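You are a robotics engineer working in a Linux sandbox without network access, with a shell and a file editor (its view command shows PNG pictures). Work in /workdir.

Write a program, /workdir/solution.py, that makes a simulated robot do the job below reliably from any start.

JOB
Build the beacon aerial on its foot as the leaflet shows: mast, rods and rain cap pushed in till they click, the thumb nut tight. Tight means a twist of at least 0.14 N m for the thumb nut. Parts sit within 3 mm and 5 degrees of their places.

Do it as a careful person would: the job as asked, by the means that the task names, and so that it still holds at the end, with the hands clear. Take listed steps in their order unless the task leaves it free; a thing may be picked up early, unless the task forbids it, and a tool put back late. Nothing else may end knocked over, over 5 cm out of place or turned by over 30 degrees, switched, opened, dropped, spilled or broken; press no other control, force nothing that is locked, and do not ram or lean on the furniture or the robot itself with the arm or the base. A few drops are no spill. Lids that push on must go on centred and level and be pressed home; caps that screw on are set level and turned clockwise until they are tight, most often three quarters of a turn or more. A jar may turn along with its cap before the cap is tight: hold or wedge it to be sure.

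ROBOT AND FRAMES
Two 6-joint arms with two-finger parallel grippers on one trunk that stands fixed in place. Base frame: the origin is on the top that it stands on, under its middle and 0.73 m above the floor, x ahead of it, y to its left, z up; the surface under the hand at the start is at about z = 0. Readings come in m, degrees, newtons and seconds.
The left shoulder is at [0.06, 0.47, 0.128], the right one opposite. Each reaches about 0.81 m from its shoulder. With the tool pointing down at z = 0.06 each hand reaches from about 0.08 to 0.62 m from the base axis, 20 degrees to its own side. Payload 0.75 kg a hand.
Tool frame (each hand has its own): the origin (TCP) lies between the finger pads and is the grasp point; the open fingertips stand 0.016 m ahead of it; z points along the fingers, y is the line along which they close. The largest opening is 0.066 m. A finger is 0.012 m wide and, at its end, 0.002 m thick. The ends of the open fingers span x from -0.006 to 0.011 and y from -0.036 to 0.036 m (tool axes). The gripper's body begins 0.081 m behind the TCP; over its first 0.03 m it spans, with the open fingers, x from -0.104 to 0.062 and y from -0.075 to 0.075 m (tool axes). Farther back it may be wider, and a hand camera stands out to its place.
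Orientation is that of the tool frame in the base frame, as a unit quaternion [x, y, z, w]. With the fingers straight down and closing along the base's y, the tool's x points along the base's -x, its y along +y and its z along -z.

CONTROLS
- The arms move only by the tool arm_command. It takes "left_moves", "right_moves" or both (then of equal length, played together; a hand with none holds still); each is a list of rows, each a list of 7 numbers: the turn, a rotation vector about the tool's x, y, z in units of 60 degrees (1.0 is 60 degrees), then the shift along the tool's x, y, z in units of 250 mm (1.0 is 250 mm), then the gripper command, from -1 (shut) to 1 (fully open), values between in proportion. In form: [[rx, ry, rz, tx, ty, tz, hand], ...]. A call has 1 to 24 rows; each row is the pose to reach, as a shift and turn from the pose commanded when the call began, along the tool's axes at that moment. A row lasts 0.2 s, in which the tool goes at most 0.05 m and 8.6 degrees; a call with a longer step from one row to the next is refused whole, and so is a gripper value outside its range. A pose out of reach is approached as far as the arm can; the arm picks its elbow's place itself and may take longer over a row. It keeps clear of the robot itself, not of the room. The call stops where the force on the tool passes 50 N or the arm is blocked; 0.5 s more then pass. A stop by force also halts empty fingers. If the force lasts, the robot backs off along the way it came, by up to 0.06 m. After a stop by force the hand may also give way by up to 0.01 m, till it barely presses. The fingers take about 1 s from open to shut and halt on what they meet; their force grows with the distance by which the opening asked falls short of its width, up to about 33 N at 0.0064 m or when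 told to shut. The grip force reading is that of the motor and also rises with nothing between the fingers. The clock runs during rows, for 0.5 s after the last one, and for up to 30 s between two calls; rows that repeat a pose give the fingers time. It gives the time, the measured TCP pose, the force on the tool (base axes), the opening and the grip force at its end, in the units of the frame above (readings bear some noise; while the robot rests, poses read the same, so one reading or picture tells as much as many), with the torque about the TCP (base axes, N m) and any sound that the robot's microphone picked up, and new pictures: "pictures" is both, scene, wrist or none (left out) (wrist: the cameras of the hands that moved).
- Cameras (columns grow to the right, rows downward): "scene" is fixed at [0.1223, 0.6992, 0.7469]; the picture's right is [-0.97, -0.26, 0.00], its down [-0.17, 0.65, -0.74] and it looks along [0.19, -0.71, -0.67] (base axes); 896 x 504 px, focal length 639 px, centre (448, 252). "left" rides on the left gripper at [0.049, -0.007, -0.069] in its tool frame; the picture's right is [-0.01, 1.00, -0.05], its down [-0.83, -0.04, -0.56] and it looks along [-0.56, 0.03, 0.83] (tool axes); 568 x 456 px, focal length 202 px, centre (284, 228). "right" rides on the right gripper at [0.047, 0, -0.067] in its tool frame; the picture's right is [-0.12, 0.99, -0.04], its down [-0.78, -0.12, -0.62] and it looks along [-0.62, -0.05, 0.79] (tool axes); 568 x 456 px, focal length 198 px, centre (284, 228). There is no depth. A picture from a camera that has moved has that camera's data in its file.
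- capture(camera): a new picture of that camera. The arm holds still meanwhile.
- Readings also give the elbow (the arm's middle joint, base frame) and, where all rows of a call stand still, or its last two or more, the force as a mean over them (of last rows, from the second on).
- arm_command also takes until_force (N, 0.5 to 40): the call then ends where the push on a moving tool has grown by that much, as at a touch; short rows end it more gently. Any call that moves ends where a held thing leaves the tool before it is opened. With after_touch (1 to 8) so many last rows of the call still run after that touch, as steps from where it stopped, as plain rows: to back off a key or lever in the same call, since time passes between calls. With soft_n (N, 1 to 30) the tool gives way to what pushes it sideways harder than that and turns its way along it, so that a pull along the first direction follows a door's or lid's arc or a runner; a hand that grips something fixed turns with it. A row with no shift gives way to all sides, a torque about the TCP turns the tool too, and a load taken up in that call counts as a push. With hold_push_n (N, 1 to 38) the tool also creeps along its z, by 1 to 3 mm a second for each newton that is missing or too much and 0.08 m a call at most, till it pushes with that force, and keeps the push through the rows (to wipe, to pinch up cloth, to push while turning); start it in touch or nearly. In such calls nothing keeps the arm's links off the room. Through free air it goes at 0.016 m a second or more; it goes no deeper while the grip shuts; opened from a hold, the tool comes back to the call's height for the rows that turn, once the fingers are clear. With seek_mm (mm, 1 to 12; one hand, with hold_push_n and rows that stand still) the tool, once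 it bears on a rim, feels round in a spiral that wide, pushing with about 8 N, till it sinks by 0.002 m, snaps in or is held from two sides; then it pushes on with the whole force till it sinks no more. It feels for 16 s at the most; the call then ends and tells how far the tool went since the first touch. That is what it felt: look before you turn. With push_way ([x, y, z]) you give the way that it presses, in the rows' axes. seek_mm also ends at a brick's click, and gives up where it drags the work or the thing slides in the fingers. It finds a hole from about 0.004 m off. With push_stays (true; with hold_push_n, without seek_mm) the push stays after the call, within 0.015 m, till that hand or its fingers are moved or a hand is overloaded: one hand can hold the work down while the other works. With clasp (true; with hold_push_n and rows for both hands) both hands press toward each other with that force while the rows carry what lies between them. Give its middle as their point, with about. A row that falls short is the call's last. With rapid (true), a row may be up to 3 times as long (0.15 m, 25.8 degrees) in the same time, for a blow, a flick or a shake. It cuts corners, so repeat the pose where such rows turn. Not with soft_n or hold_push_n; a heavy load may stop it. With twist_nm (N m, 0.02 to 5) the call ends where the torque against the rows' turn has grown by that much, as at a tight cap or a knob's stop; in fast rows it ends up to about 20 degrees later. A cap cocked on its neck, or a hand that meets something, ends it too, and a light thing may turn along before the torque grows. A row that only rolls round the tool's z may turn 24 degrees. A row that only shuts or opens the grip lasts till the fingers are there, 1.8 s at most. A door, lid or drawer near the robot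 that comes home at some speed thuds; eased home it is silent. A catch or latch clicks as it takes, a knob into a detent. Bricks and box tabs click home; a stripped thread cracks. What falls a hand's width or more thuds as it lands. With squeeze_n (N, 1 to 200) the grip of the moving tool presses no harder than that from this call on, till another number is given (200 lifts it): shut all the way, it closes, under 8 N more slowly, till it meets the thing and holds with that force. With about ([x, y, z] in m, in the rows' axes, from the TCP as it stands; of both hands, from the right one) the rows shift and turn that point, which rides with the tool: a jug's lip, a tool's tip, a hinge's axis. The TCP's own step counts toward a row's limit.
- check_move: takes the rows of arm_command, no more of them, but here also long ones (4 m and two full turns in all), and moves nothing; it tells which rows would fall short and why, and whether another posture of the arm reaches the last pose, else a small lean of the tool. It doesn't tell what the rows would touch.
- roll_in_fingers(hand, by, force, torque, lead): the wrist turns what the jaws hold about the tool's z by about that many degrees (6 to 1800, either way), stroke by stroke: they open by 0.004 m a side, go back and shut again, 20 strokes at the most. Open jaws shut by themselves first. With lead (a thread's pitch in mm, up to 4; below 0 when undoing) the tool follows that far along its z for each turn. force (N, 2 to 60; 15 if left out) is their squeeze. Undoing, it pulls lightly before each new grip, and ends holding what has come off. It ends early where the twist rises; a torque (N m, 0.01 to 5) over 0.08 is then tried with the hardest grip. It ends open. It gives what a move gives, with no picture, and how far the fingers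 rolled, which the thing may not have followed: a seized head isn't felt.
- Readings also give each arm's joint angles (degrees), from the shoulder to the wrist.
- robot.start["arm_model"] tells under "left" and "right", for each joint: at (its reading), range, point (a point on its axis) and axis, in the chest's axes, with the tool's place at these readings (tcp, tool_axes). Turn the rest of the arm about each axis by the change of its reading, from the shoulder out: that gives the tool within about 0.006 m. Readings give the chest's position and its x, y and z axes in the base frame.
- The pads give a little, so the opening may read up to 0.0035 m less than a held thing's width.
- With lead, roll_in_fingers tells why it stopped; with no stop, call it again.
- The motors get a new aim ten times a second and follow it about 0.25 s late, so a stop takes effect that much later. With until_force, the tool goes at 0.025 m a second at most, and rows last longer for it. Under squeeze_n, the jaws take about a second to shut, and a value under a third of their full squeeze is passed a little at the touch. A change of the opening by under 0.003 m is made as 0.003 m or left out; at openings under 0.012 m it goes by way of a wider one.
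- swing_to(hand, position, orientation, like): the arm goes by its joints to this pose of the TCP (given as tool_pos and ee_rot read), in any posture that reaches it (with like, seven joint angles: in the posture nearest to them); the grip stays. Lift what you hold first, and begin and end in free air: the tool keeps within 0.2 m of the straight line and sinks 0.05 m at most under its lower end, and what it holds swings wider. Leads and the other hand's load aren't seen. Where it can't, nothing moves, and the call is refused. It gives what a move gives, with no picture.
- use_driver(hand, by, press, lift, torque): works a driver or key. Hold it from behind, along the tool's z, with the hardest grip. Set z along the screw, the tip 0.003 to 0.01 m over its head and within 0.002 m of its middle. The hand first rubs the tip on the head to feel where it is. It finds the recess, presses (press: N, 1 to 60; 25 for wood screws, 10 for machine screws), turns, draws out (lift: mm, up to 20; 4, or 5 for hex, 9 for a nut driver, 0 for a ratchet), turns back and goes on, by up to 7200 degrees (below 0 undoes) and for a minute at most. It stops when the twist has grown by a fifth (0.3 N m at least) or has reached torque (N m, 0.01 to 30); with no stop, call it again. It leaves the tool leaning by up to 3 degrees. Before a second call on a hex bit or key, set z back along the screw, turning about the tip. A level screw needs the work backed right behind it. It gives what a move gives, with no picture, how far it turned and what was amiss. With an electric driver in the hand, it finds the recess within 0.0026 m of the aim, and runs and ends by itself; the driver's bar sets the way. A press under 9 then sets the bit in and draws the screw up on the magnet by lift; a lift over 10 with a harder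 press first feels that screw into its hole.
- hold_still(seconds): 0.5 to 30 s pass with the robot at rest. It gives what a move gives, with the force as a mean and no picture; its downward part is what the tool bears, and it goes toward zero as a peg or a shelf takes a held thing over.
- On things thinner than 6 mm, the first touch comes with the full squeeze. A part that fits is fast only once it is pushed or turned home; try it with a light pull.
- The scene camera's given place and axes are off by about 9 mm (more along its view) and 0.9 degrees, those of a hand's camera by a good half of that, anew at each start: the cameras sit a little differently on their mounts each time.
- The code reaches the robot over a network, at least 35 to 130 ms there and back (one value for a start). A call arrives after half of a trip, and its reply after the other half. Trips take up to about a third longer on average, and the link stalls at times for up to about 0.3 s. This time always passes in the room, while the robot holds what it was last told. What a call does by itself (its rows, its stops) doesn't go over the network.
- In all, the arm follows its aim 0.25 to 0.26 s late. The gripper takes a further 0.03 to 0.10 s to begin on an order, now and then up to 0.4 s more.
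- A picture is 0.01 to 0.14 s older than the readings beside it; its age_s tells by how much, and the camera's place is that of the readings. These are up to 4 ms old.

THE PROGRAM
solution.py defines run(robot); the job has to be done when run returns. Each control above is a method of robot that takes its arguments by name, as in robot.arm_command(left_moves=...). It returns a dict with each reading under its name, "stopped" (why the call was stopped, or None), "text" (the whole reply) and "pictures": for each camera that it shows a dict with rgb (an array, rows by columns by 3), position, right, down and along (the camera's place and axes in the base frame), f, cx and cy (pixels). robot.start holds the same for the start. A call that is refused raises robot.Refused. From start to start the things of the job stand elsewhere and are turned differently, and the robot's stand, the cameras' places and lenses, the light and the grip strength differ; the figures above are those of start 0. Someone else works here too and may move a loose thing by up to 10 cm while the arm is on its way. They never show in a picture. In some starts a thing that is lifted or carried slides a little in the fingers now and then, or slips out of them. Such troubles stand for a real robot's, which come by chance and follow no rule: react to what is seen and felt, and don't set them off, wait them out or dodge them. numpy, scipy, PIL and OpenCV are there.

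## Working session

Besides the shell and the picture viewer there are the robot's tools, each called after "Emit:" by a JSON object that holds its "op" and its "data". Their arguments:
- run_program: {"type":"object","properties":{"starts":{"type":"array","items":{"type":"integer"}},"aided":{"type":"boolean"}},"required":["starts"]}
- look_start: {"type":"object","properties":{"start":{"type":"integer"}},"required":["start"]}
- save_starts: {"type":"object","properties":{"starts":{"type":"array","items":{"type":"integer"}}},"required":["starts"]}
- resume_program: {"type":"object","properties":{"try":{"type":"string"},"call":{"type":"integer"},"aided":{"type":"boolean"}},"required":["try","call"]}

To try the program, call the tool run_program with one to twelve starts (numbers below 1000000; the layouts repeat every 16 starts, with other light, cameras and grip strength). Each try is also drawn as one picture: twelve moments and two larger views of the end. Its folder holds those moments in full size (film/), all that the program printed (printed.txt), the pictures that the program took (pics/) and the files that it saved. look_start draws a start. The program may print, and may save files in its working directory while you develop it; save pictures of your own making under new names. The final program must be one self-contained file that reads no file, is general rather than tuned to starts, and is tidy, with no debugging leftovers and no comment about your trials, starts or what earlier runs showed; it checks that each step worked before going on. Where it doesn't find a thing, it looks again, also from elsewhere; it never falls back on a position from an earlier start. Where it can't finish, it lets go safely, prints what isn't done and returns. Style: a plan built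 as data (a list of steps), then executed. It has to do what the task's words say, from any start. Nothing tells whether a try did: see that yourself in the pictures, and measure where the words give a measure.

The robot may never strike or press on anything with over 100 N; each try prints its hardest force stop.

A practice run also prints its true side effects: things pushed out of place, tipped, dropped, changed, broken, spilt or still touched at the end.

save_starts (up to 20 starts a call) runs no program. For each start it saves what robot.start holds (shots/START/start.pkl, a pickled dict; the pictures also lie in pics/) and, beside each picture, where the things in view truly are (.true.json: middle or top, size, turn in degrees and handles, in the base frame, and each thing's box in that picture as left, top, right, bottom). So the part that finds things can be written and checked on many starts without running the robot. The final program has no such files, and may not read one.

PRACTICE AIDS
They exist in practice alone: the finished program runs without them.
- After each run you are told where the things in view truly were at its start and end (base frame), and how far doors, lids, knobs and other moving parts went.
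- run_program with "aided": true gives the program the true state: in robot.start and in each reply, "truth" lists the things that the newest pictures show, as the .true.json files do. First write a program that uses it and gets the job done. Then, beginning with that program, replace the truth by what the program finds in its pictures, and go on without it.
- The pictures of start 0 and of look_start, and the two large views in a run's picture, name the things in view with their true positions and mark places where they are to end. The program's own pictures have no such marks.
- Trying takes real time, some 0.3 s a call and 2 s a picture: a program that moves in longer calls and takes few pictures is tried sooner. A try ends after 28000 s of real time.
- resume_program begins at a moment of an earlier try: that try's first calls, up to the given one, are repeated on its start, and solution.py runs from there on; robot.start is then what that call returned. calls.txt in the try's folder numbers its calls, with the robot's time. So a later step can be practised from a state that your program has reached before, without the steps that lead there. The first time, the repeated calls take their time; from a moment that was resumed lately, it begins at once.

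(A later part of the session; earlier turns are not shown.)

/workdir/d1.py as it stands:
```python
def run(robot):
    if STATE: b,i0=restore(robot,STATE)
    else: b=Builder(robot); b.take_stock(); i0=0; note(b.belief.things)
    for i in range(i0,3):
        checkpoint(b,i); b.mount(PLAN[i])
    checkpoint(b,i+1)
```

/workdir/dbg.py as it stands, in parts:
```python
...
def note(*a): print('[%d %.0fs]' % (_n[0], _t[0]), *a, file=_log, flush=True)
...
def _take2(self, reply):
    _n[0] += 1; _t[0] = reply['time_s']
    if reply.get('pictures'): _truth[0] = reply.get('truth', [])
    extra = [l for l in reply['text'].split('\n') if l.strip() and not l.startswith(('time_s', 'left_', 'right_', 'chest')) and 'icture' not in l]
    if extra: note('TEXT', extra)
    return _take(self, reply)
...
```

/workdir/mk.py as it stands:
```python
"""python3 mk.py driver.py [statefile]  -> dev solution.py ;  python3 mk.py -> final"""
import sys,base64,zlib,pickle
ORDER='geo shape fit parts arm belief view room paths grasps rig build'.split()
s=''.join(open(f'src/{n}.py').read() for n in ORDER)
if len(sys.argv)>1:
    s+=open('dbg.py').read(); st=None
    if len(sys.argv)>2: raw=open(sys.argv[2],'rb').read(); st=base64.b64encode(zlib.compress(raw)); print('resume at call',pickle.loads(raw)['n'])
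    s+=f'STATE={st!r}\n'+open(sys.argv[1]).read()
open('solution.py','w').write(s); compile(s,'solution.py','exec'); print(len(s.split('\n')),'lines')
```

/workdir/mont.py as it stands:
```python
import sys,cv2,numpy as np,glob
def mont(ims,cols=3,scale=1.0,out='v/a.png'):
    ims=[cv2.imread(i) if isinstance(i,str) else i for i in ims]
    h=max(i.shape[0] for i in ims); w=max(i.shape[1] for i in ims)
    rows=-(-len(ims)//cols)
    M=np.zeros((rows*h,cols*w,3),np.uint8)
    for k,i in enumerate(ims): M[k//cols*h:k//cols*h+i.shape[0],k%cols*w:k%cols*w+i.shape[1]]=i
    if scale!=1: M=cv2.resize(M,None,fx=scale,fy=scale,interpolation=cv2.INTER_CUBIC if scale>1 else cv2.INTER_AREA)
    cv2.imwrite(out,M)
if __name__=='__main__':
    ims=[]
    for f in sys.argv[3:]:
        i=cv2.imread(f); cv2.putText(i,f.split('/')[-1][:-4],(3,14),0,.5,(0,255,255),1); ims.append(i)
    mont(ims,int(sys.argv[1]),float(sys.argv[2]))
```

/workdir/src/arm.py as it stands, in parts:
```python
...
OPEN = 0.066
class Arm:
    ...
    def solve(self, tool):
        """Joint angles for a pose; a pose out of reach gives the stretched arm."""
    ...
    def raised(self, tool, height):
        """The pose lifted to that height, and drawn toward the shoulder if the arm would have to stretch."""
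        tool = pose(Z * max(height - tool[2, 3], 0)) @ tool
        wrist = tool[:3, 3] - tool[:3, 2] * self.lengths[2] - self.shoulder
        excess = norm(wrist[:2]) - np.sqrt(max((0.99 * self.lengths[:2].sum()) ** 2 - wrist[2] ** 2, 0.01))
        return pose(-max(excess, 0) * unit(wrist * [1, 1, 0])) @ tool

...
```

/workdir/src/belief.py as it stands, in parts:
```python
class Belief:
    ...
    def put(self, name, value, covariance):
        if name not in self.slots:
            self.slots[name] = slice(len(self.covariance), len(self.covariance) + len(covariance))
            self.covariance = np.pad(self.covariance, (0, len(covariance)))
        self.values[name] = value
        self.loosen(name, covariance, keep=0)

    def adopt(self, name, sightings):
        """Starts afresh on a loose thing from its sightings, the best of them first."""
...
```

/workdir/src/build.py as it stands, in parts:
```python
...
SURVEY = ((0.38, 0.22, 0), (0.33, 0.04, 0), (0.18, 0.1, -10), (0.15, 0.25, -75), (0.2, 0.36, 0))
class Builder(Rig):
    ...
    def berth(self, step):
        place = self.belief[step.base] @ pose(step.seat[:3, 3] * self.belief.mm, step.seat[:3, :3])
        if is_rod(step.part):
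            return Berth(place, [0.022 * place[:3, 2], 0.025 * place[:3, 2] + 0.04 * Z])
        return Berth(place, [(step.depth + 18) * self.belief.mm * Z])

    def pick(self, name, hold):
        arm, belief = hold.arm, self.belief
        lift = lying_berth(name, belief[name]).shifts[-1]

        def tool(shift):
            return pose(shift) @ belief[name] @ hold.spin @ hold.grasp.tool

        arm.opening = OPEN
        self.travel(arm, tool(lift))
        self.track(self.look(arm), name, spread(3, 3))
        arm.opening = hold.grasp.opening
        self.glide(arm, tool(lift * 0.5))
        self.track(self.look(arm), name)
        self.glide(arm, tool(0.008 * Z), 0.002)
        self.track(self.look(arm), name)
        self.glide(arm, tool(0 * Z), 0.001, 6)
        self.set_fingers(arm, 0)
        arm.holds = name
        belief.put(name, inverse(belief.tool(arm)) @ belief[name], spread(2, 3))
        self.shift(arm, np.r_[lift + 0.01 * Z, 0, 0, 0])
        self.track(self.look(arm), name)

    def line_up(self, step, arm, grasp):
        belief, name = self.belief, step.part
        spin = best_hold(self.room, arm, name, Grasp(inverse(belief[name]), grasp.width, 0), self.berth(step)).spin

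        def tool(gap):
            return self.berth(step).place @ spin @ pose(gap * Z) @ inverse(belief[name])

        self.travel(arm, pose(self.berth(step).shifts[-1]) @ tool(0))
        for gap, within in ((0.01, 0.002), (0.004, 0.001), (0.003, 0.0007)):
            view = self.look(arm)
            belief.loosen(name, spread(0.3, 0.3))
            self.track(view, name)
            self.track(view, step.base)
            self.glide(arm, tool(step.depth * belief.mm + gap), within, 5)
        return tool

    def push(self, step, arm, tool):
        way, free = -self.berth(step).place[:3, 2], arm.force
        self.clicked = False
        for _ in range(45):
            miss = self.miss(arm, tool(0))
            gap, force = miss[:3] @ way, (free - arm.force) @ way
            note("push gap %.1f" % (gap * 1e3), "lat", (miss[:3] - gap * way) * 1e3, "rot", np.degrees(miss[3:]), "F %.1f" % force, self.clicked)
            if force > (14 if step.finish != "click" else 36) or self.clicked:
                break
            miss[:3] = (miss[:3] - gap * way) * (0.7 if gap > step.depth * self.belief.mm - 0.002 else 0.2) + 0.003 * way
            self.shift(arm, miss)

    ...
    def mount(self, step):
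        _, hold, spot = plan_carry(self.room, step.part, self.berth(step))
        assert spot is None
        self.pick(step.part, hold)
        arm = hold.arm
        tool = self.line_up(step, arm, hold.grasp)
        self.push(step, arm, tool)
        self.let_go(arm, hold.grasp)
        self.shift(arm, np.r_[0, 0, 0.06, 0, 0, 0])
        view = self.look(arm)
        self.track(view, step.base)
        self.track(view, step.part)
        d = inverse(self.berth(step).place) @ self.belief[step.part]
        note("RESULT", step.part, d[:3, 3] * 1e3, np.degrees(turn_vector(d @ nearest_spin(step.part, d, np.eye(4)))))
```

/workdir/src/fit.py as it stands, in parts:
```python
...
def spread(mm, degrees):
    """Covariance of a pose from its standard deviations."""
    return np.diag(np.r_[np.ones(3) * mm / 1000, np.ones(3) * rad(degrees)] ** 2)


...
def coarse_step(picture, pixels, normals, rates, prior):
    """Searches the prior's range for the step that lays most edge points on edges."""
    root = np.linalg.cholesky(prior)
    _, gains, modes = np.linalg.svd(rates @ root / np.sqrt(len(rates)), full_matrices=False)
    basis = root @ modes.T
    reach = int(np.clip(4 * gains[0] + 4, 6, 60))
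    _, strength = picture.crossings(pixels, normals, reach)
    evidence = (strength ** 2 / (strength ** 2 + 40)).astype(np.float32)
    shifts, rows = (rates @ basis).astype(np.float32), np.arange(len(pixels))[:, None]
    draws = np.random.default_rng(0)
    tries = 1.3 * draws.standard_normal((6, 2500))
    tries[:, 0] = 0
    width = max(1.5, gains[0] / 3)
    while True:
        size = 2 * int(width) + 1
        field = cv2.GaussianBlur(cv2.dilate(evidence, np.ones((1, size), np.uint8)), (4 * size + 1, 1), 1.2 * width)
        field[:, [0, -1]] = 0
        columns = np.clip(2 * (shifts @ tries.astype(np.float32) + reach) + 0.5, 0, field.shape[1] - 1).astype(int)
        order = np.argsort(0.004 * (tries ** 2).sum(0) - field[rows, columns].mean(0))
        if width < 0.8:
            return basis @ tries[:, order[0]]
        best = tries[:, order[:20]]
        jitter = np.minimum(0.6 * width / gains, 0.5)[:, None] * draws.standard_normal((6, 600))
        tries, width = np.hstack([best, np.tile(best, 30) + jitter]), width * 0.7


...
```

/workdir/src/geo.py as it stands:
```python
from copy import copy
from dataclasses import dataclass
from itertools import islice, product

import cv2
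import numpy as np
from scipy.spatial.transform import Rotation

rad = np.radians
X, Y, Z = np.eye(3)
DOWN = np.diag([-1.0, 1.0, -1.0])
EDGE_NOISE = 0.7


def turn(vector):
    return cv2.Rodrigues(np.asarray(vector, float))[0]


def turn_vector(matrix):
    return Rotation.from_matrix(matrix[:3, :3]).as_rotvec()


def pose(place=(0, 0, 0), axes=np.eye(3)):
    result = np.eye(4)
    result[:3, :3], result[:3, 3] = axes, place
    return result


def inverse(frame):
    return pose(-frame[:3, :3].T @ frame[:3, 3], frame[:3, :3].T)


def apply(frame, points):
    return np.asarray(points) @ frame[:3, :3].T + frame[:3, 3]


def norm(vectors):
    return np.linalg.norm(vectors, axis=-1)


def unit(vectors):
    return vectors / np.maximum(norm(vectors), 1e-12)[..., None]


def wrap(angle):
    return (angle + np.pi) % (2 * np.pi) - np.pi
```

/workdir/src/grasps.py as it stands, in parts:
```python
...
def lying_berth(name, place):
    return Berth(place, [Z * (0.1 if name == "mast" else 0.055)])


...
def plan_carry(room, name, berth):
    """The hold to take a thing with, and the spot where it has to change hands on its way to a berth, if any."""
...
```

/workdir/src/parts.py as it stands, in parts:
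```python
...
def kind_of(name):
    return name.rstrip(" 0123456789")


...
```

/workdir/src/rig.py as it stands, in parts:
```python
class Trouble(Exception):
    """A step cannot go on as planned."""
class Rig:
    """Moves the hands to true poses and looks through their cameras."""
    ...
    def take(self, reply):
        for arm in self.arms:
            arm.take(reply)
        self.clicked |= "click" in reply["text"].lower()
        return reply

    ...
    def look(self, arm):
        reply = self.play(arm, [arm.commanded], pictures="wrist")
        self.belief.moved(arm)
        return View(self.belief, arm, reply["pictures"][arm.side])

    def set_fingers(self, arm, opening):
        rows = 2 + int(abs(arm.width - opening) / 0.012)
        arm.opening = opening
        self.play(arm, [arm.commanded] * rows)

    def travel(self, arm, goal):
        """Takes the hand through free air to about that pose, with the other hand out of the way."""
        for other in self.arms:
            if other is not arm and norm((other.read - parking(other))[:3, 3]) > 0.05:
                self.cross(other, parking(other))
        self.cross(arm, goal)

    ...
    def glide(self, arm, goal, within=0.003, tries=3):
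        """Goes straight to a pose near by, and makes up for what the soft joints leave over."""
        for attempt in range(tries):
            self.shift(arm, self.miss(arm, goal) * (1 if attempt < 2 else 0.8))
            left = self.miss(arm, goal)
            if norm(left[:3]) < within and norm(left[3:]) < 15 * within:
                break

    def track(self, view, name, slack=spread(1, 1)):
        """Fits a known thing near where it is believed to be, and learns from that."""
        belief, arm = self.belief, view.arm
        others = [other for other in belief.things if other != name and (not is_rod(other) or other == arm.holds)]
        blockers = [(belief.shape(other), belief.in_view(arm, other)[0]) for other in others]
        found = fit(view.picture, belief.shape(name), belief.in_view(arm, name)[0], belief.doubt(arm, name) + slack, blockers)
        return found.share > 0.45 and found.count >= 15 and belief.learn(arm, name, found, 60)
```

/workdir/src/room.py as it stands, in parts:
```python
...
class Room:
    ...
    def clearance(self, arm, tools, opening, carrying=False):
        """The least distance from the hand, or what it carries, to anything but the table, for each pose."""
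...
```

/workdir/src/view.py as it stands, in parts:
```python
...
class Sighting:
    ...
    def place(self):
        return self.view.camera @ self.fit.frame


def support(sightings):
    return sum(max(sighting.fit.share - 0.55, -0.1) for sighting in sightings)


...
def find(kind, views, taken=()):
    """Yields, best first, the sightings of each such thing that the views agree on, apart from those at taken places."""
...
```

```bash
cd /workdir && sed -i "s/and 'icture' not in l\]/and 'icture' not in l and 'joints allow' not in l]/" dbg.py && rm -f v/a.png && python3 mont.py 3 0.5 runs/009_start4/o00{25,29,43,79,83,92}.jpg && grep -v "joints allow" runs/009_start4/log.txt | sed -n '48,75p' | cut -c1-200
```

```text
[112 174s] push gap -2.1 lat [ 1.6  1.2 -0.9] rot [-0.2  0.2 -0.1] F 5.1 False
[113 175s] push gap -4.1 lat [ 0.1  0.1 -0.4] rot [-0.3  0.2 -0.2] F 5.4 False
[114 176s] push gap -7.5 lat [ 0.3  0.2 -0.4] rot [ 0.2 -0.1 -0.2] F 4.5 False
[115 177s] push gap -10.9 lat [1.1 0.8 0. ] rot [ 0.1 -0.4  0.4] F 4.9 False
[116 178s] push gap -13.4 lat [1.  0.8 0. ] rot [ 0.  -0.2 -0. ] F 5.0 False
[117 179s] push gap -17.3 lat [-0.5 -0.4  0.5] rot [ 0.2  0.4 -0.3] F 1.8 False
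[118 180s] push gap -20.0 lat [-0.3 -0.2 -0.1] rot [-0.2  0.   0.2] F 4.7 False
[119 181s] push gap -21.8 lat [0.4 0.3 0.3] rot [-0.4  0.   0.1] F 8.0 False
[120 182s] push gap -21.9 lat [0.6 0.4 0.2] rot [-0.  -0.5 -0.6] F 15.7 False
[121 183s] push gap -22.3 lat [0.5 0.4 0.2] rot [-0.5 -0.4 -0.4] F 21.2 False
[122 184s] push gap -23.6 lat [-0.1 -0.1  1.3] rot [-0.6 -0.2 -0.2] F 23.9 False
[123 185s] push gap -27.1 lat [-0.  -0.   0.9] rot [0.1 0.  0.1] F 23.6 False
[124 186s] push gap -29.5 lat [ 0.4  0.3 -0. ] rot [0.3 0.3 0.5] F 22.7 False
[125 187s] push gap -29.7 lat [ 0.4  0.3 -0.2] rot [-0.5 -0.2  0.5] F 30.6 False
[126 188s] push gap -29.8 lat [ 0.5  0.4 -0.3] rot [-0.7 -0.3 -0.2] F 37.3 False
[128 189s]   track reflector rod 1 ok 0.63/44 [ 0.5 -0.1 -0.1] [-0.6  2.7  0. ] s 0.958
[131 193s]   track reflector hub NO 0.41/41 [-2.  -2.6 -0.7] [-0.  -0.2  0.8] s 0.958
[131 193s]   track reflector rod 1 NO 0.23/9 [-0.4  2.6 -0.2] [-2.9  0.   0. ] s 0.958
[131 193s] RESULT reflector rod 1 [ -0.    0.4 -29.6] [ 0.   2.1 -0. ]
[131 193s] CHECKPOINT 2
[134 202s]   track reflector rod 2 ok 0.72/81 [ 1.6 -0.2  0.2] [-0.  -1.3  0. ] s 0.958
[136 204s]   track reflector rod 2 ok 0.73/106 [ 1.  -0.   0.2] [-0.1 -0.5 -0. ] s 0.958
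[138 206s]   track reflector rod 2 ok 0.76/139 [ 0.7 -0.1  0.1] [-0.1 -0.3  0. ] s 0.958
[147 216s]   track reflector rod 2 ok 0.79/122 [1.6 0.5 0.3] [ 0.1 -0.5  0. ] s 0.958
[149 222s]   track reflector rod 2 ok 0.83/128 [0.1 0.  0.1] [0.  0.1 0. ] s 0.958
[149 222s]   track reflector hub NO 0.26/32 [-1.   5.2  0.6] [-1.1 -1.3 -0.2] s 0.958
[153 226s]   track reflector rod 2 ok 0.80/124 [ 0.4 -0.   0. ] [-0.  -0.1 -0. ] s 0.958
[153 226s]   track reflector hub NO 0.28/44 [-0.8 -0.9 -2.2] [ 0.1 -0.3  0.5] s 0.958
```

View /workdir/v/a.png

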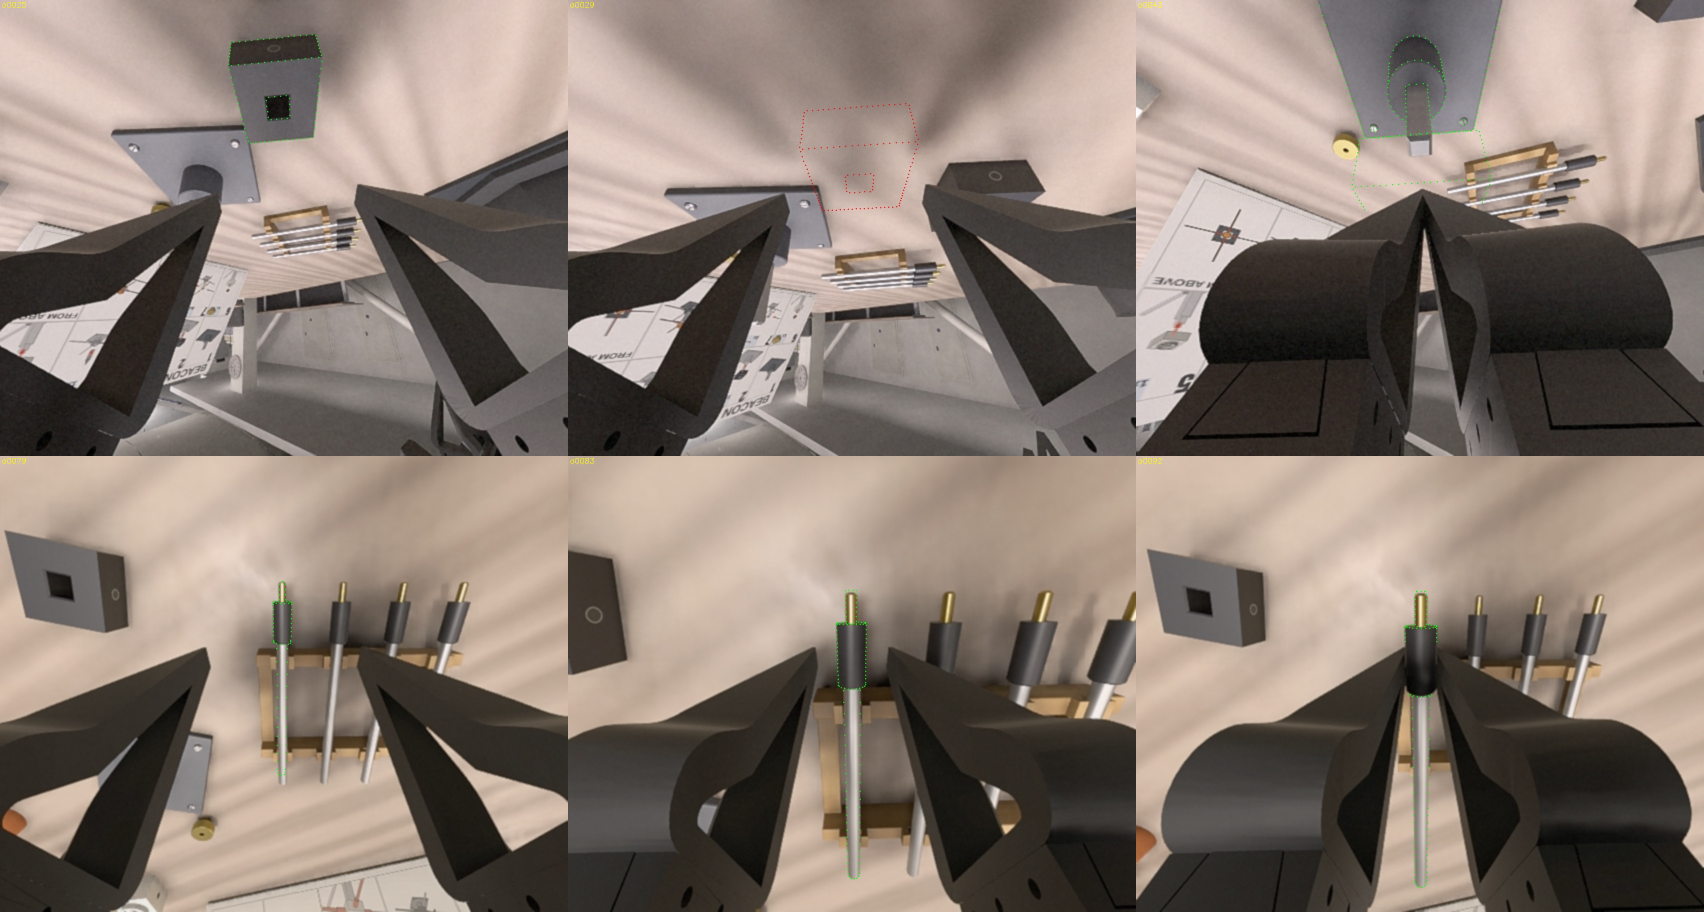

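```bash
cd /workdir && python3 - <<'E'
s=open('src/build.py').read()
a=s.index('    def pick(self'); b=s.index('    def line_up')
s=s[:a]+'''    def lookouts(self, place):
        """Hands and poses from which to look for something: first over that place, then all over the table."""
        spots = [(arm, place[0] - 0.03, place[1] + aside, 0) for arm in self.arms for aside in (-0.06, 0.06)
                 if arm.sign * place[1] >= 0]
        spots += sorted(((arm, x, y * arm.sign, heading * arm.sign) for arm, (x, y, heading) in product(self.arms, SURVEY)),
                        key=lambda spot: -spot[0].sign * place[1])
        for arm, x, y, heading in spots:
            tools = [arm.raised(pose((max(x, 0.15), y, 0), turn(Z * rad(heading)) @ DOWN), z) for z in (0.2, 0.24, 0.28)]
            gaps = self.room.clearance(arm, tools, OPEN)[0]
            if gaps.max() > 0.015:
                yield arm, tools[np.argmax(gaps > 0.015)]

    def locate(self, name):
        """Looks for a thing that is not where it was thought to be."""
        belief, views = self.belief, []
        taken = [belief[other] for other in belief.things if other != name and kind_of(other) == kind_of(name)]
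        for arm, tool in self.lookouts(belief[name][:3, 3]):
            arm.opening = OPEN
            self.travel(arm, tool)
            views.append(self.look(arm))
            for group in find(kind_of(name), views[-3:], taken) if len(views) > 1 else ():
                note("located", name, group[0].place[:3, 3] * 1e3, support(group))
                return belief.adopt(name, group)
        raise Trouble(f"the {name} is nowhere to be seen")

    def pick(self, name, hold):
        arm, belief = hold.arm, self.belief
        lift = lying_berth(name, belief[name]).shifts[-1]

        def tool(shift):
            return pose(shift) @ belief[name] @ hold.spin @ hold.grasp.tool

        arm.opening = OPEN
        self.travel(arm, tool(lift))
        for shift, within, tries, slack in ((0.5 * lift, 0.003, 3, 3), (0.008 * Z, 0.002, 3, 1), (0 * Z, 0.001, 6, 1)):
            if not self.track(self.look(arm), name, spread(slack, slack)):
                return False
            arm.opening = hold.grasp.opening
            self.glide(arm, tool(shift), within, tries)
        self.set_fingers(arm, 0)
        note("grip", name, "%.1f of %.1f" % (arm.width * 1e3, hold.grasp.width * 1e3))
        arm.holds = name
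        belief.put(name, inverse(belief.tool(arm)) @ belief[name], spread(2, 3))
        self.shift(arm, np.r_[lift + 0.01 * Z, 0, 0, 0])
        return self.track(self.look(arm), name)

'''+s[b:]
s=s.replace('''        _, hold, spot = plan_carry(self.room, step.part, self.berth(step))
        assert spot is None
        self.pick(step.part, hold)
''','''        while True:
            _, hold, spot = plan_carry(self.room, step.part, self.berth(step))
            note("plan", step.part, hold.arm.side, _, spot is not None)
            assert spot is None
            if self.pick(step.part, hold):
                break
            self.locate(step.part)
''')
s=s.replace('''            if force > (14 if step.finish != "click" else 36) or self.clicked:''','''            if force > (14 if step.finish != "click" else 36) or self.clicked or gap < -0.008:''')
open('src/build.py','w').write(s)
E
python3 mk.py d1.py runs/009_start4/state0.pkl
```

```text
resume at call 22
1246 lines
```

Emit:
{"op": "resume_program", "data": {"try": "009_start4", "call": 22, "aided": true}}

```text
start 4: the program crashed; ended at 251 s after 172 calls; force stops 0; side effects: ba low rod1 is still touched; picture: runs/010_start4/film.png
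truly, at the start (base frame, m): reflector hub middle [0.179, 0.117, 0.006], turned 131.0 degrees; feed hub middle [0.426, -0.083, 0.009], turned -119.0 degrees; aerial mast middle [0.332, -0.073, 0.072], turned -75.0 degrees; reflector rod middle [0.374, 0.352, 0.017], turned -128.0 degrees; reflector rod middle [0.35, 0.321, 0.017], turned -128.0 degrees; reflector rod middle [0.326, 0.291, 0.017], turned -128.0 degrees; reflector rod middle [0.302, 0.261, 0.017], turned -128.0 degrees; dipole rod middle [0.196, -0.165, 0.017], turned -77.0 degrees; dipole rod middle [0.204, -0.203, 0.017], turned -77.0 degrees; dipole rod middle [0.213, -0.241, 0.017], turned -77.0 degrees; dipole rod middle [0.221, -0.279, 0.017], turned -77.0 degrees; thumb nut middle [0.382, 0.084, 0.002], turned -124.0 degrees; rain cap middle [0.236, -0.088, 0.009], turned 66.0 degrees; reflector rod rack middle [0.347, 0.299, 0.006], turned -128.0 degrees; mast block middle [0.332, -0.073, 0.004], turned -84.0 degrees; dipole rod rack middle [0.229, -0.217, 0.006], turned -77.0 degrees
truly, at the end (base frame, m): reflector hub middle [0.291, 0.106, 0.046], turned 129.0 degrees; feed hub middle [0.426, -0.083, 0.009], turned -119.0 degrees; aerial mast middle [0.332, -0.073, 0.072], turned -75.0 degrees; reflector rod middle [0.374, 0.352, 0.017], turned -128.0 degrees; reflector rod middle [0.214, 0.044, 0.046], turned 129.0 degrees; reflector rod middle [0.326, 0.291, 0.017], turned -128.0 degrees; reflector rod middle [0.228, 0.195, 0.004], turned 37.0 degrees; dipole rod middle [0.196, -0.165, 0.017], turned -77.0 degrees; dipole rod middle [0.204, -0.203, 0.017], turned -77.0 degrees; dipole rod middle [0.213, -0.241, 0.017], turned -77.0 degrees; dipole rod middle [0.221, -0.279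, 0.017], turned -77.0 degrees; thumb nut middle [0.382, 0.084, 0.002], turned -124.0 degrees; rain cap middle [0.236, -0.088, 0.009], turned 66.0 degrees; mast block middle [0.332, -0.073, 0.004], turned -84.0 degrees; reflector rod rack middle [0.347, 0.299, 0.006], turned -128.0 degrees; dipole rod rack middle [0.229, -0.217, 0.006], turned -77.0 degrees
Traceback (most recent call last):
  File "solution.py", line 1244, in run
    checkpoint(b,i); b.mount(PLAN[i])
                     ~~~~~~~^^^^^^^^^
  File "solution.py", line 1186, in mount
    self.push(step, arm, tool)
    ~~~~~~~~~^^^^^^^^^^^^^^^^^
  File "solution.py", line 1165, in push
    self.shift(arm, miss)
    ~~~~~~~~~~^^^^^^^^^^^
  File "solution.py", line 1021, in shift
    self.play(arm, straight(arm.commanded, goal, pace) + [goal])
    ~~~~~~~~~^^^^^^^^^^^^^^^^^^^^^^^^^^^^^^^^^^^^^^^^^^^^^^^^^^^
  File "solution.py", line 984, in play
    raise Trouble(f"the {arm.side} arm was stopped: {reply['stopped']}")
<run_path>.Trouble: the left arm was stopped: stopped in row 2 (left hand): the arm was blocked; the commanded pose is now the measured one
```

```bash
cd /workdir && cut -c1-200 runs/010_start4/log.txt
```

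```text
[22 0s] restore off [ 0.1  0.1 -0.1]
[22 0s] restore off [ 0.  -0.3 -0.2]
[22 0s] CHECKPOINT 0
[22 0s] plan reflector hub right -0.4731839638265297 False
[24 46s]   track reflector hub ok 0.91/117 [ 1.6  0.6 -1.8] [-0.2 -0.6 -0.2] s 0.958
[26 48s]   track reflector hub NO 0.09/17 [ 0.2  1.8 -0.1] [-0.6  0.5  0.1] s 0.958
[32 64s] located reflector hub [152.5 202.9  -0.7] 0.7740982714032937
[32 64s] plan reflector hub left -0.4576098650988444 False
[35 71s]   track reflector hub ok 0.90/146 [ 0.6 -0.9 -1.4] [ 0.   0.4 -0.1] s 0.959
[37 73s]   track reflector hub ok 0.91/188 [-0.2 -0.2 -0.1] [ 0.1  0.1 -0.2] s 0.959
[39 75s]   track reflector hub ok 0.90/205 [ 0.  -0.1 -0.3] [ 0.1  0.  -0.1] s 0.960
[46 83s] grip reflector hub 48.0 of 47.9
[48 86s]   track reflector hub ok 0.87/163 [-0.1  0.1  0.3] [-0.  -0.1 -0.2] s 0.960
[50 89s]   track reflector hub ok 0.86/162 [ 0.   0.1 -0. ] [ 0.2 -0.1 -0.2] s 0.960
[50 89s]   track foot ok 0.84/197 [ 1.1 -0.4  0.3] [ 0.1  0.2 -0. ] s 0.960
[53 92s]   track reflector hub ok 0.90/169 [-0.  0. -0.] [ 0.1  0.  -0.1] s 0.960
[53 92s]   track foot ok 0.86/210 [-0.2 -0.1  0.1] [-0.   0.3 -0. ] s 0.960
[59 98s]   track reflector hub ok 0.88/165 [-0.  0. -0.] [ 0.  0. -0.] s 0.960
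[59 98s]   track foot ok 0.89/221 [ 0.4  0.  -0.2] [0.1 0.1 0. ] s 0.961
[64 102s] push gap 50.9 lat [-1.6  0.7  0. ] rot [ 0.2  0.1 -0.4] F 0.0 False
[65 103s] push gap 50.2 lat [-1.9  0.8  0. ] rot [ 0.3  0.2 -0.4] F 1.5 False
[66 104s] push gap 48.6 lat [-0.9 -0.1  0. ] rot [0.2 0.3 0. ] F 2.1 False
[67 105s] push gap 48.1 lat [-0.3 -0.4  0. ] rot [0.  0.2 0.1] F 1.5 False
[68 106s] push gap 47.4 lat [-0.2  0.4  0. ] rot [0.4 0.3 0.1] F 2.9 False
[69 107s] push gap 46.0 lat [-0.2  0.4  0. ] rot [0.1 0.2 0.1] F 4.2 False
[70 108s] push gap 41.0 lat [ 0.3  0.4 -0. ] rot [-0.3 -0.4 -0. ] F 1.1 False
[71 109s] push gap 38.4 lat [-0.1  0.4  0. ] rot [-0.1  0.   0. ] F 3.0 False
[72 110s] push gap 37.2 lat [ 0.2  0.4 -0. ] rot [0.1 0.2 0.1] F 2.5 False
[73 111s] push gap 34.4 lat [ 0.2  0.3 -0. ] rot [-0.1 -0.1  0. ] F 2.8 False
[74 112s] push gap 32.1 lat [-0.1  0.4  0. ] rot [ 0.  -0.1 -0.1] F 3.0 False
[75 113s] push gap 29.5 lat [-0.   0.2  0. ] rot [ 0.1  0.2 -0.1] F 2.8 False
[76 114s] push gap 25.2 lat [0.2 0.5 0. ] rot [-0.1 -0.1  0. ] F 4.5 False
[77 115s] push gap 22.6 lat [ 0.3  0.3 -0. ] rot [-0.  -0.   0.1] F 4.0 False
[78 116s] push gap 19.7 lat [0.2 0.7 0. ] rot [-0.  -0.   0.1] F 3.7 False
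[79 117s] push gap 16.9 lat [ 0.2  0.1 -0. ] rot [-0.1 -0.1  0. ] F 3.7 False
[80 118s] push gap 14.0 lat [0.2 0.6 0. ] rot [-0.1 -0.1  0. ] F 3.6 False
[81 119s] push gap 11.9 lat [0.2 0.5 0. ] rot [0.1 0.1 0.1] F 4.4 False
[82 120s] push gap 8.4 lat [ 0.5  0.1 -0. ] rot [0.4 0.2 0.1] F 2.8 False
[83 120s] push gap 4.3 lat [ 0.6 -0.  -0. ] rot [ 0.1 -0.2 -0.1] F 3.2 False
[84 121s] push gap 2.2 lat [-0.1  0.1  0. ] rot [ 0.  -0.2 -0.2] F 2.7 False
[85 122s] push gap 1.0 lat [-0.2  0.1  0. ] rot [-0.1 -0.2 -0.2] F 6.2 False
[86 123s] push gap 1.0 lat [-0.2 -0.   0. ] rot [ 0.2 -0.2 -0.3] F 18.1 False
[88 125s]   track reflector hub ok 0.88/134 [ 0.2 -0.   0. ] [-0.1 -0.1  0.1] s 0.961
[91 129s]   track foot ok 0.82/116 [-0.   0.1 -0. ] [ 0.1 -0.6  0.1] s 0.960
[91 129s]   track reflector hub ok 0.91/136 [ 0.1  0.  -0.1] [0.1 0.  0.1] s 0.960
[91 129s] RESULT reflector hub [ 0.6 -0.2  0.9] [0.  0.1 0.3]
[91 129s] CHECKPOINT 1
[91 129s] plan reflector rod 1 left -0.8662271525247145 False
[93 135s]   track reflector rod 1 ok 0.69/79 [ 2.3 -0.1 -0.7] [-0.1 -0.6 -0. ] s 0.960
[95 137s]   track reflector rod 1 ok 0.73/105 [ 1.1 -0.  -0.1] [-0.  -0.4  0. ] s 0.960
[97 139s]   track reflector rod 1 ok 0.78/143 [ 0.3 -0.2  0. ] [-0.  -0.3  0. ] s 0.960
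[104 146s] grip reflector rod 1 11.2 of 12.4
[106 149s]   track reflector rod 1 ok 0.76/118 [1.3 0.7 0.3] [ 0.1 -0.5  0. ] s 0.960
[109 157s]   track reflector rod 1 ok 0.83/129 [0.2 0.  0. ] [ 0.  -0.1  0. ] s 0.960
[109 157s]   track reflector hub ok 0.92/133 [-1.2 -0.7  2. ] [-0.2  1.5  0.1] s 0.960
[112 161s]   track reflector rod 1 ok 0.74/116 [ 0.2 -0.   0. ] [-0.1  0.1 -0. ] s 0.960
[112 161s]   track reflector hub ok 0.99/120 [-0.1 -0.5 -0.1] [ 0.2 -0.4  0.1] s 0.960
[118 166s]   track reflector rod 1 ok 0.74/115 [0.6 0.2 0.1] [ 0.1 -0.2  0. ] s 0.960
[118 166s]   track reflector hub ok 0.91/125 [0.2 0.1 0. ] [-0.  -0.2  0.1] s 0.960
[123 171s] push gap 13.6 lat [ 1.4  1.1 -0.5] rot [0.5 0.  0.1] F 0.0 False
[124 172s] push gap 13.5 lat [ 0.6  0.5 -0.7] rot [0.5 0.  0.1] F 1.9 False
[125 173s] push gap 11.8 lat [ 0.   0.  -4.3] rot [0.  0.2 0.1] F 8.9 False
[126 174s] push gap 11.5 lat [0.3 0.3 0.2] rot [-0.6 -0.4 -0.3] F 14.3 False
[127 175s] push gap 11.2 lat [0.6 0.5 1.2] rot [-0.7 -0.6 -0.5] F 20.0 False
[128 176s] push gap 10.6 lat [0.3 0.2 2.4] rot [-0.3 -0.5 -0.4] F 21.2 False
[129 177s] push gap 9.6 lat [0.1 0.1 2.7] rot [-0.4  0.   0.2] F 21.3 False
[130 178s] push gap 8.1 lat [-0.2 -0.2  4.4] rot [-0.5  0.2  0.1] F 23.8 False
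[131 179s] push gap 7.3 lat [-0.3 -0.2  4.9] rot [-0.4  0.1  0.3] F 25.0 False
[132 180s] push gap 4.9 lat [-1.  -0.8  6.3] rot [-0.2 -0.4 -0.2] F 23.8 False
[133 181s] push gap 2.6 lat [-0.9 -0.7  6.1] rot [ 0.  -0.3 -0.3] F 26.5 False
[134 182s] push gap 0.4 lat [-0.8 -0.6  5.5] rot [ 0.2 -0.  -0.4] F 26.0 False
[135 182s] push gap -2.4 lat [-0.6 -0.5  4.9] rot [ 0.1  0.1 -0.1] F 26.3 False
[136 183s] push gap -5.5 lat [-0.4 -0.4  3.8] rot [-0.4 -0.1  0.2] F 26.8 False
[137 184s] push gap -5.7 lat [-0.4 -0.4  3.7] rot [-0.3 -0.2  0.3] F 28.3 False
[138 185s] push gap -6.5 lat [-0.5 -0.4  3.7] rot [-0.4 -0.1 -0.1] F 38.3 False
[140 187s]   track reflector rod 1 NO 0.16/10 [ 0.3 -0.8 -0.3] [ 6.3  1.4 -0. ] s 0.960
[143 191s]   track reflector hub ok 0.87/80 [-0.2 -0.1  0.4] [-0.1 -0.3  2.1] s 0.960
[143 191s]   track reflector rod 1 ok 0.48/31 [-0.8  4.7  1.1] [ 2.8 -0.5  0. ] s 0.961
[143 191s] RESULT reflector rod 1 [ 3.5  2.9 -5.6] [ 2.5 -1.9  0. ]
[143 191s] CHECKPOINT 2
[143 191s] plan reflector rod 2 left -0.566712824799904 False
[146 200s]   track reflector rod 2 ok 0.74/81 [ 1.4 -0.3 -0.4] [-0.1 -1.4 -0. ] s 0.960
[148 202s]   track reflector rod 2 ok 0.74/108 [ 1.2 -0.4 -0.1] [-0.2 -0.6  0. ] s 0.960
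[150 204s]   track reflector rod 2 ok 0.73/132 [ 0.7 -0.   0.3] [ 0.1 -0.4  0. ] s 0.960
[152 206s] grip reflector rod 2 11.2 of 12.4
[154 209s]   track reflector rod 2 ok 0.82/127 [ 1.1  0.2 -0.1] [-0.  -0.6  0. ] s 0.960
[156 214s]   track reflector rod 2 ok 0.83/130 [ 0.3 -0.   0.1] [0. 0. 0.] s 0.960
[156 214s]   track reflector hub ok 0.95/100 [0.3 0.1 0.7] [-0.1 -0.8  1.7] s 0.960
[158 216s]   track reflector rod 2 ok 0.70/110 [ 0.   0.1 -0. ] [0. 0. 0.] s 0.960
[158 216s]   track reflector hub ok 0.95/122 [ 0.  -0.  -0.1] [-0.1 -0.3  1.4] s 0.961
[160 218s]   track reflector rod 2 ok 0.68/106 [ 0.4 -0.1  0.1] [-0.  -0.1 -0. ] s 0.960
[160 218s]   track reflector hub ok 0.95/133 [0.4 0.4 0.4] [-0.1 -0.3  0.8] s 0.960
[165 223s] push gap 15.4 lat [ 0.1 -0.1  1.4] rot [-0.1 -0.  -0. ] F 0.0 False
[166 224s] push gap 15.3 lat [ 0.1 -0.1  1.4] rot [-0.2 -0.1 -0.1] F 2.1 False
[167 225s] push gap 13.2 lat [-0.3  0.4  2.4] rot [-0.1 -0.2  0.1] F 4.3 False
[168 226s] push gap 11.5 lat [-0.1  0.2  1.1] rot [ 0.  -0.1 -0. ] F 4.7 False
[169 227s] push gap 11.3 lat [ 0.5 -0.6  0.8] rot [ 0.  -0.3  0.5] F 5.1 False
[170 228s] push gap 11.4 lat [ 1.2 -1.5  0.7] rot [-0.  -0.3  0.7] F 7.7 False
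[171 229s] push gap 11.4 lat [ 1.1 -1.4  0.7] rot [ 0.2 -0.1  0.2] F 6.7 False
[172 230s] push gap 11.4 lat [ 1.2 -1.5  0.3] rot [ 0.1 -0.1  0.2] F 7.6 False
[173 231s] push gap 11.7 lat [ 1.2 -1.4 -0.4] rot [ 0.1 -0.1  0.2] F 6.9 False
[174 232s] push gap 11.7 lat [ 1.1 -1.3 -0.4] rot [ 0.2 -0.1  0.1] F 7.8 False
[175 233s] push gap 11.5 lat [ 0.9 -1.1 -1.4] rot [ 0.1 -0.1 -0. ] F 8.2 False
[176 234s] push gap 11.5 lat [ 0.7 -0.9 -1.7] rot [ 0.1 -0.1 -0. ] F 8.5 False
[177 234s] push gap 11.4 lat [ 0.7 -0.9 -1.7] rot [0.1 0.  0.1] F 9.5 False
[178 236s] push gap 4.2 lat [-0.7  0.9 -1.5] rot [ 0.2  0.1 -0.6] F 7.3 False
[179 236s] push gap 2.7 lat [-0.6  0.7 -1.8] rot [-0.1  0.1 -0.1] F 8.6 False
[180 237s] push gap 1.6 lat [-0.5  0.6 -0.6] rot [-0.3  0.1 -0.1] F 9.9 False
[181 238s] push gap 1.2 lat [-0.4  0.4  0.7] rot [ 0.  -0.   0.7] F 11.1 False
[182 239s] push gap 1.2 lat [-0.4  0.4  0.7] rot [ 0.  -0.   0.7] F 11.5 False
[183 240s] push gap 1.2 lat [-0.4  0.4  0.7] rot [ 0.  -0.   0.7] F 13.5 False
[184 241s] push gap 1.0 lat [-0.3  0.3  1.1] rot [0.1 0.  0.5] F 14.2 False
[185 242s] push gap 1.0 lat [-0.3  0.3  1.1] rot [ 0.2 -0.1  0.4] F 16.5 False
[186 243s] push gap 1.0 lat [-0.2  0.3  1.1] rot [ 0.4 -0.1  0.1] F 15.6 False
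[187 244s] push gap 0.4 lat [ 0.4 -0.5  1.2] rot [ 0.1 -0.2  0.6] F 15.8 False
[188 245s] push gap 0.1 lat [ 0.4 -0.5  1.2] rot [ 0.1 -0.2  0.2] F 15.9 False
[189 246s] push gap 0.1 lat [ 0.4 -0.5  1.2] rot [ 0.1 -0.2  0.2] F 17.2 False
[190 247s] TEXT ['heard: snap']
[190 247s] push gap -0.1 lat [ 0.4 -0.5  1.1] rot [ 0.1 -0.1  0.1] F 18.9 False
[191 248s] push gap -0.1 lat [ 0.4 -0.5  1.1] rot [-0.  -0.1  0.3] F 20.6 False
[192 249s] push gap -0.1 lat [ 0.4 -0.5  1.1] rot [-0.  -0.1  0.3] F 20.9 False
[193 250s] push gap -0.2 lat [ 0.5 -0.6  1.1] rot [ 0.2 -0.1  0.5] F 22.8 False
[194 251s] TEXT ['stops so far: 1', 'stopped in row 2 (left hand): the arm was blocked; the commanded pose is now the measured one']
```

```bash
cd /workdir && rm -f v/a.png && python3 mont.py 3 0.5 runs/010_start4/o0{059,088,118,140,143,160}.jpg
```

```text
(no output)
```

View /workdir/v/a.png

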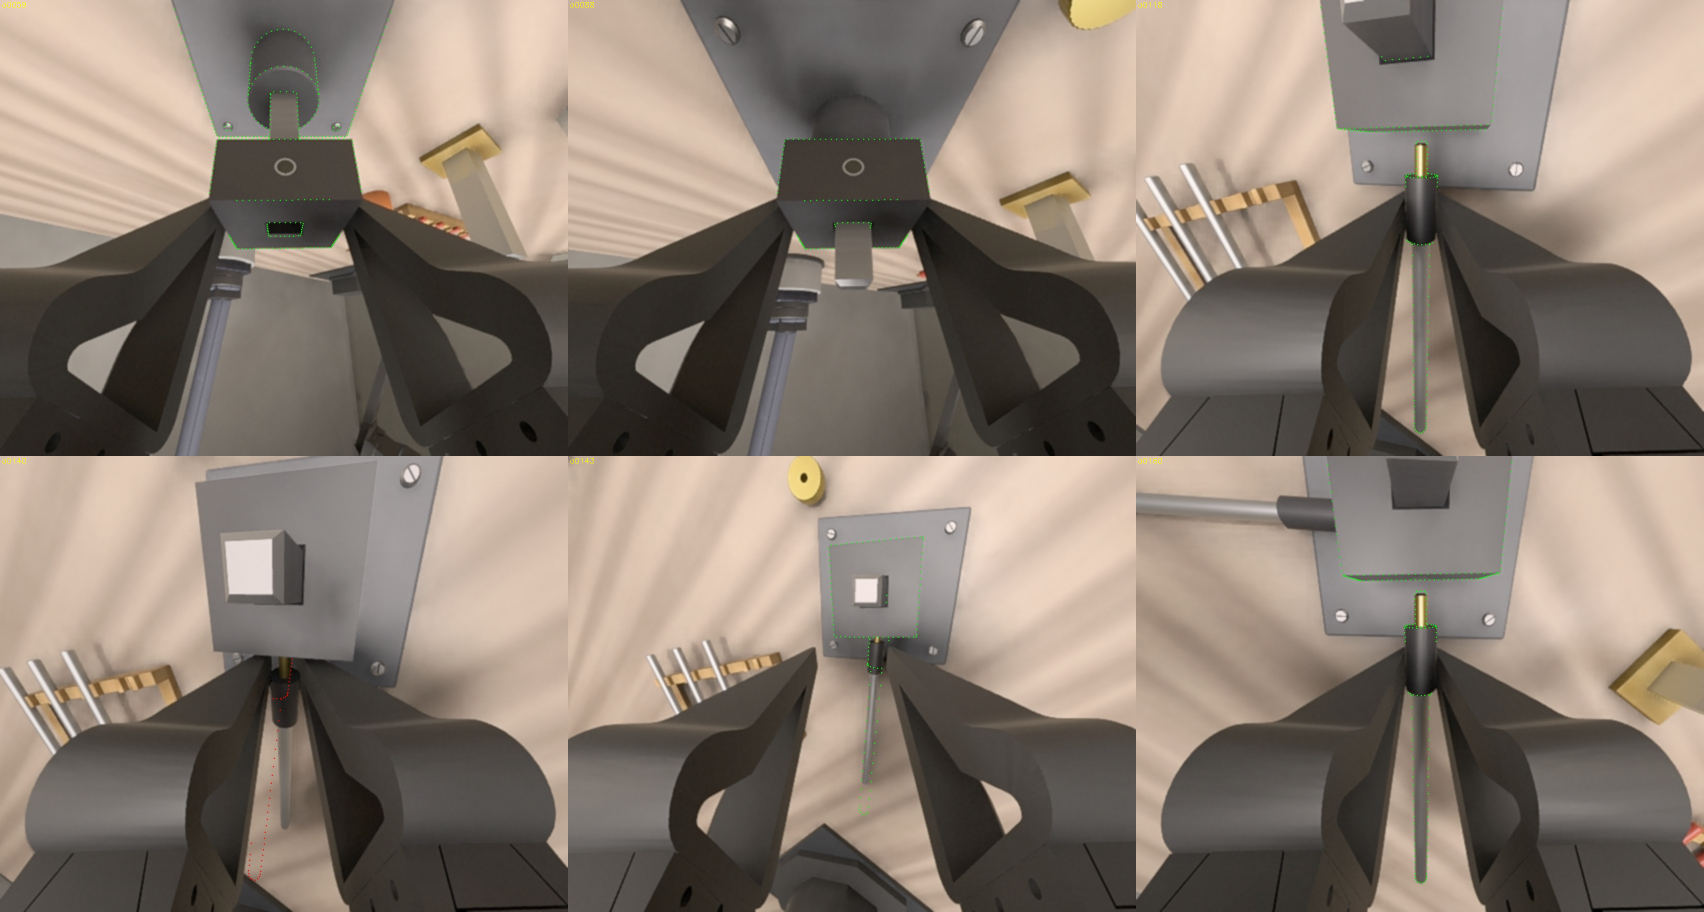

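```bash
cd /workdir
cat >> dbg.py <<'E'
_play = Rig.play; _moves = []
def _play2(self, arm, poses, **k):
    try: return _play(self, arm, poses, **k)
    finally:
        _moves.append(dict(n=_n[0], side=arm.side, cmd=arm.solve(poses[-1]), q=arm.solve(arm.read), angles=arm.angles, force=arm.force, rows=len(poses), holds=arm.holds, read=arm.read))
        pickle.dump(_moves, open('moves.pkl', 'wb'))
Rig.play = _play2
E
sed -i 's/self.clicked |= "click" in reply\["text"\].lower()/self.clicked |= bool(re.search("heard:.*(snap|click)", reply["text"]))/' src/rig.py
sed -i '1i import re' src/geo.py
sed -i 's/range(i0,3)/range(i0,5)/' d1.py
python3 mk.py d1.py runs/010_start4/state1.pkl; sed -n 88,94p runs/010_start4/calls.txt | cut -c1-200; cat exp4.py | head -60
```

```text
resume at call 91
1254 lines
88 125.0 s arm_command
89 126.6 s arm_command
90 128.4 s arm_command
91 129.1 s arm_command
92 134.1 s arm_command
93 134.8 s arm_command
94 136.2 s arm_command

import pickle
def run(robot):
    arms=[Arm(s,robot.start) for s in('left','right')]; log=[]
    def go(arm,T,**k):
        a,b=arm.solve(arm.commanded),arm.solve(T)
        for n in range(2,60):
            Ts=[arm.forward(q) for q in np.linspace(a,b,n)]; d=np.array([twist(inverse(p)@q) for p,q in zip(Ts,Ts[1:])])
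            if norm(d[:,:3]).max()<.045 and norm(d[:,3:]).max()<rad(8.3): break
        Ts=Ts[1:]+Ts[-1:]
        for i in range(0,len(Ts),20):
            rows=[[*(turn_vector(d)/rad(60)).tolist(),*(d[:3,3]/.25).tolist(),1] for d in[inverse(arm.commanded)@T for T in Ts[i:i+20]]]; arm.commanded=Ts[i:i+20][-1]
            r=robot.arm_command(**{arm.side+'_moves':rows},**k)
            if r['stopped']: print(r['stopped'])
        return r
    for arm in arms[::-1]:
        arm.commanded=arm.forward(arm.angles)
    go(arms[1],pose((.27,-.5,.25),DOWN))
    for arm in arms:
        for x,y,yaw in((.38,.22,0),(.33,.04,0),(.18,.1,-10),(.15,.25,-75),(.24,.36,0)):
            r=go(arm,pose((x,y*arm.sign,.24),turn(Z*rad(yaw*arm.sign))@DOWN),pictures='wrist'); r['side']=arm.side; log.append(r)
        if arm.side=='left': go(arm,pose((.27,.5,.25),DOWN))
    pickle.dump((robot.start,log),open('log.pkl','wb'))
```

Emit:
{"op": "resume_program", "data": {"try": "010_start4", "call": 91}}

```text
start 4: the program crashed; ended at 256 s after 107 calls; force stops 0; side effects: ba low rod1 is still touched; picture: runs/011_start4/film.png
truly, at the start (base frame, m): reflector hub middle [0.179, 0.117, 0.006], turned 131.0 degrees; feed hub middle [0.426, -0.083, 0.009], turned -119.0 degrees; aerial mast middle [0.332, -0.073, 0.072], turned -75.0 degrees; reflector rod middle [0.374, 0.352, 0.017], turned -128.0 degrees; reflector rod middle [0.35, 0.321, 0.017], turned -128.0 degrees; reflector rod middle [0.326, 0.291, 0.017], turned -128.0 degrees; reflector rod middle [0.302, 0.261, 0.017], turned -128.0 degrees; dipole rod middle [0.196, -0.165, 0.017], turned -77.0 degrees; dipole rod middle [0.204, -0.203, 0.017], turned -77.0 degrees; dipole rod middle [0.213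, -0.241, 0.017], turned -77.0 degrees; dipole rod middle [0.221, -0.279, 0.017], turned -77.0 degrees; thumb nut middle [0.382, 0.084, 0.002], turned -124.0 degrees; rain cap middle [0.236, -0.088, 0.009], turned 66.0 degrees; reflector rod rack middle [0.347, 0.299, 0.006], turned -128.0 degrees; mast block middle [0.332, -0.073, 0.004], turned -84.0 degrees; dipole rod rack middle [0.229, -0.217, 0.006], turned -77.0 degrees
truly, at the end (base frame, m): reflector hub middle [0.291, 0.106, 0.045], turned 128.0 degrees; feed hub middle [0.426, -0.083, 0.009], turned -119.0 degrees; aerial mast middle [0.332, -0.073, 0.072], turned -75.0 degrees; reflector rod middle [0.374, 0.352, 0.017], turned -128.0 degrees; reflector rod middle [0.208, 0.04, 0.022], turned 129.0 degrees; reflector rod middle [0.326, 0.291, 0.017], turned -128.0 degrees; reflector rod middle [0.233, 0.202, 0.004], turned 32.0 degrees; dipole rod middle [0.196, -0.165, 0.017], turned -77.0 degrees; dipole rod middle [0.204, -0.203, 0.017], turned -77.0 degrees; dipole rod middle [0.213, -0.241, 0.017], turned -77.0 degrees; dipole rod middle [0.221, -0.279, 0.017], turned -77.0 degrees; thumb nut middle [0.382, 0.084, 0.002], turned -124.0 degrees; rain cap middle [0.236, -0.088, 0.009], turned 66.0 degrees; mast block middle [0.332, -0.073, 0.004], turned -84.0 degrees; reflector rod rack middle [0.347, 0.299, 0.006], turned -128.0 degrees; dipole rod rack middle [0.229, -0.217, 0.006], turned -77.0 degrees
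Traceback (most recent call last):
  File "solution.py", line 1252, in run
    checkpoint(b,i); b.mount(PLAN[i])
                     ~~~~~~~^^^^^^^^^
  File "solution.py", line 1187, in mount
    self.push(step, arm, tool)
    ~~~~~~~~~^^^^^^^^^^^^^^^^^
  File "solution.py", line 1166, in push
    self.shift(arm, miss)
    ~~~~~~~~~~^^^^^^^^^^^
  File "solution.py", line 1022, in shift
    self.play(arm, straight(arm.commanded, goal, pace) + [goal])
    ~~~~~~~~~^^^^^^^^^^^^^^^^^^^^^^^^^^^^^^^^^^^^^^^^^^^^^^^^^^^
  File "solution.py", line 1242, in _play2
    try: return _play(self, arm, poses, **k)
                ~~~~~^^^^^^^^^^^^^^^^^^^^^^^
  File "solution.py", line 985, in play
    raise Trouble(f"the {arm.side} arm was stopped: {reply['stopped']}")
<run_path>.Trouble: the left arm was stopped: stopped in row 2 (left hand): the arm was blocked; the commanded pose is now the measured one
```

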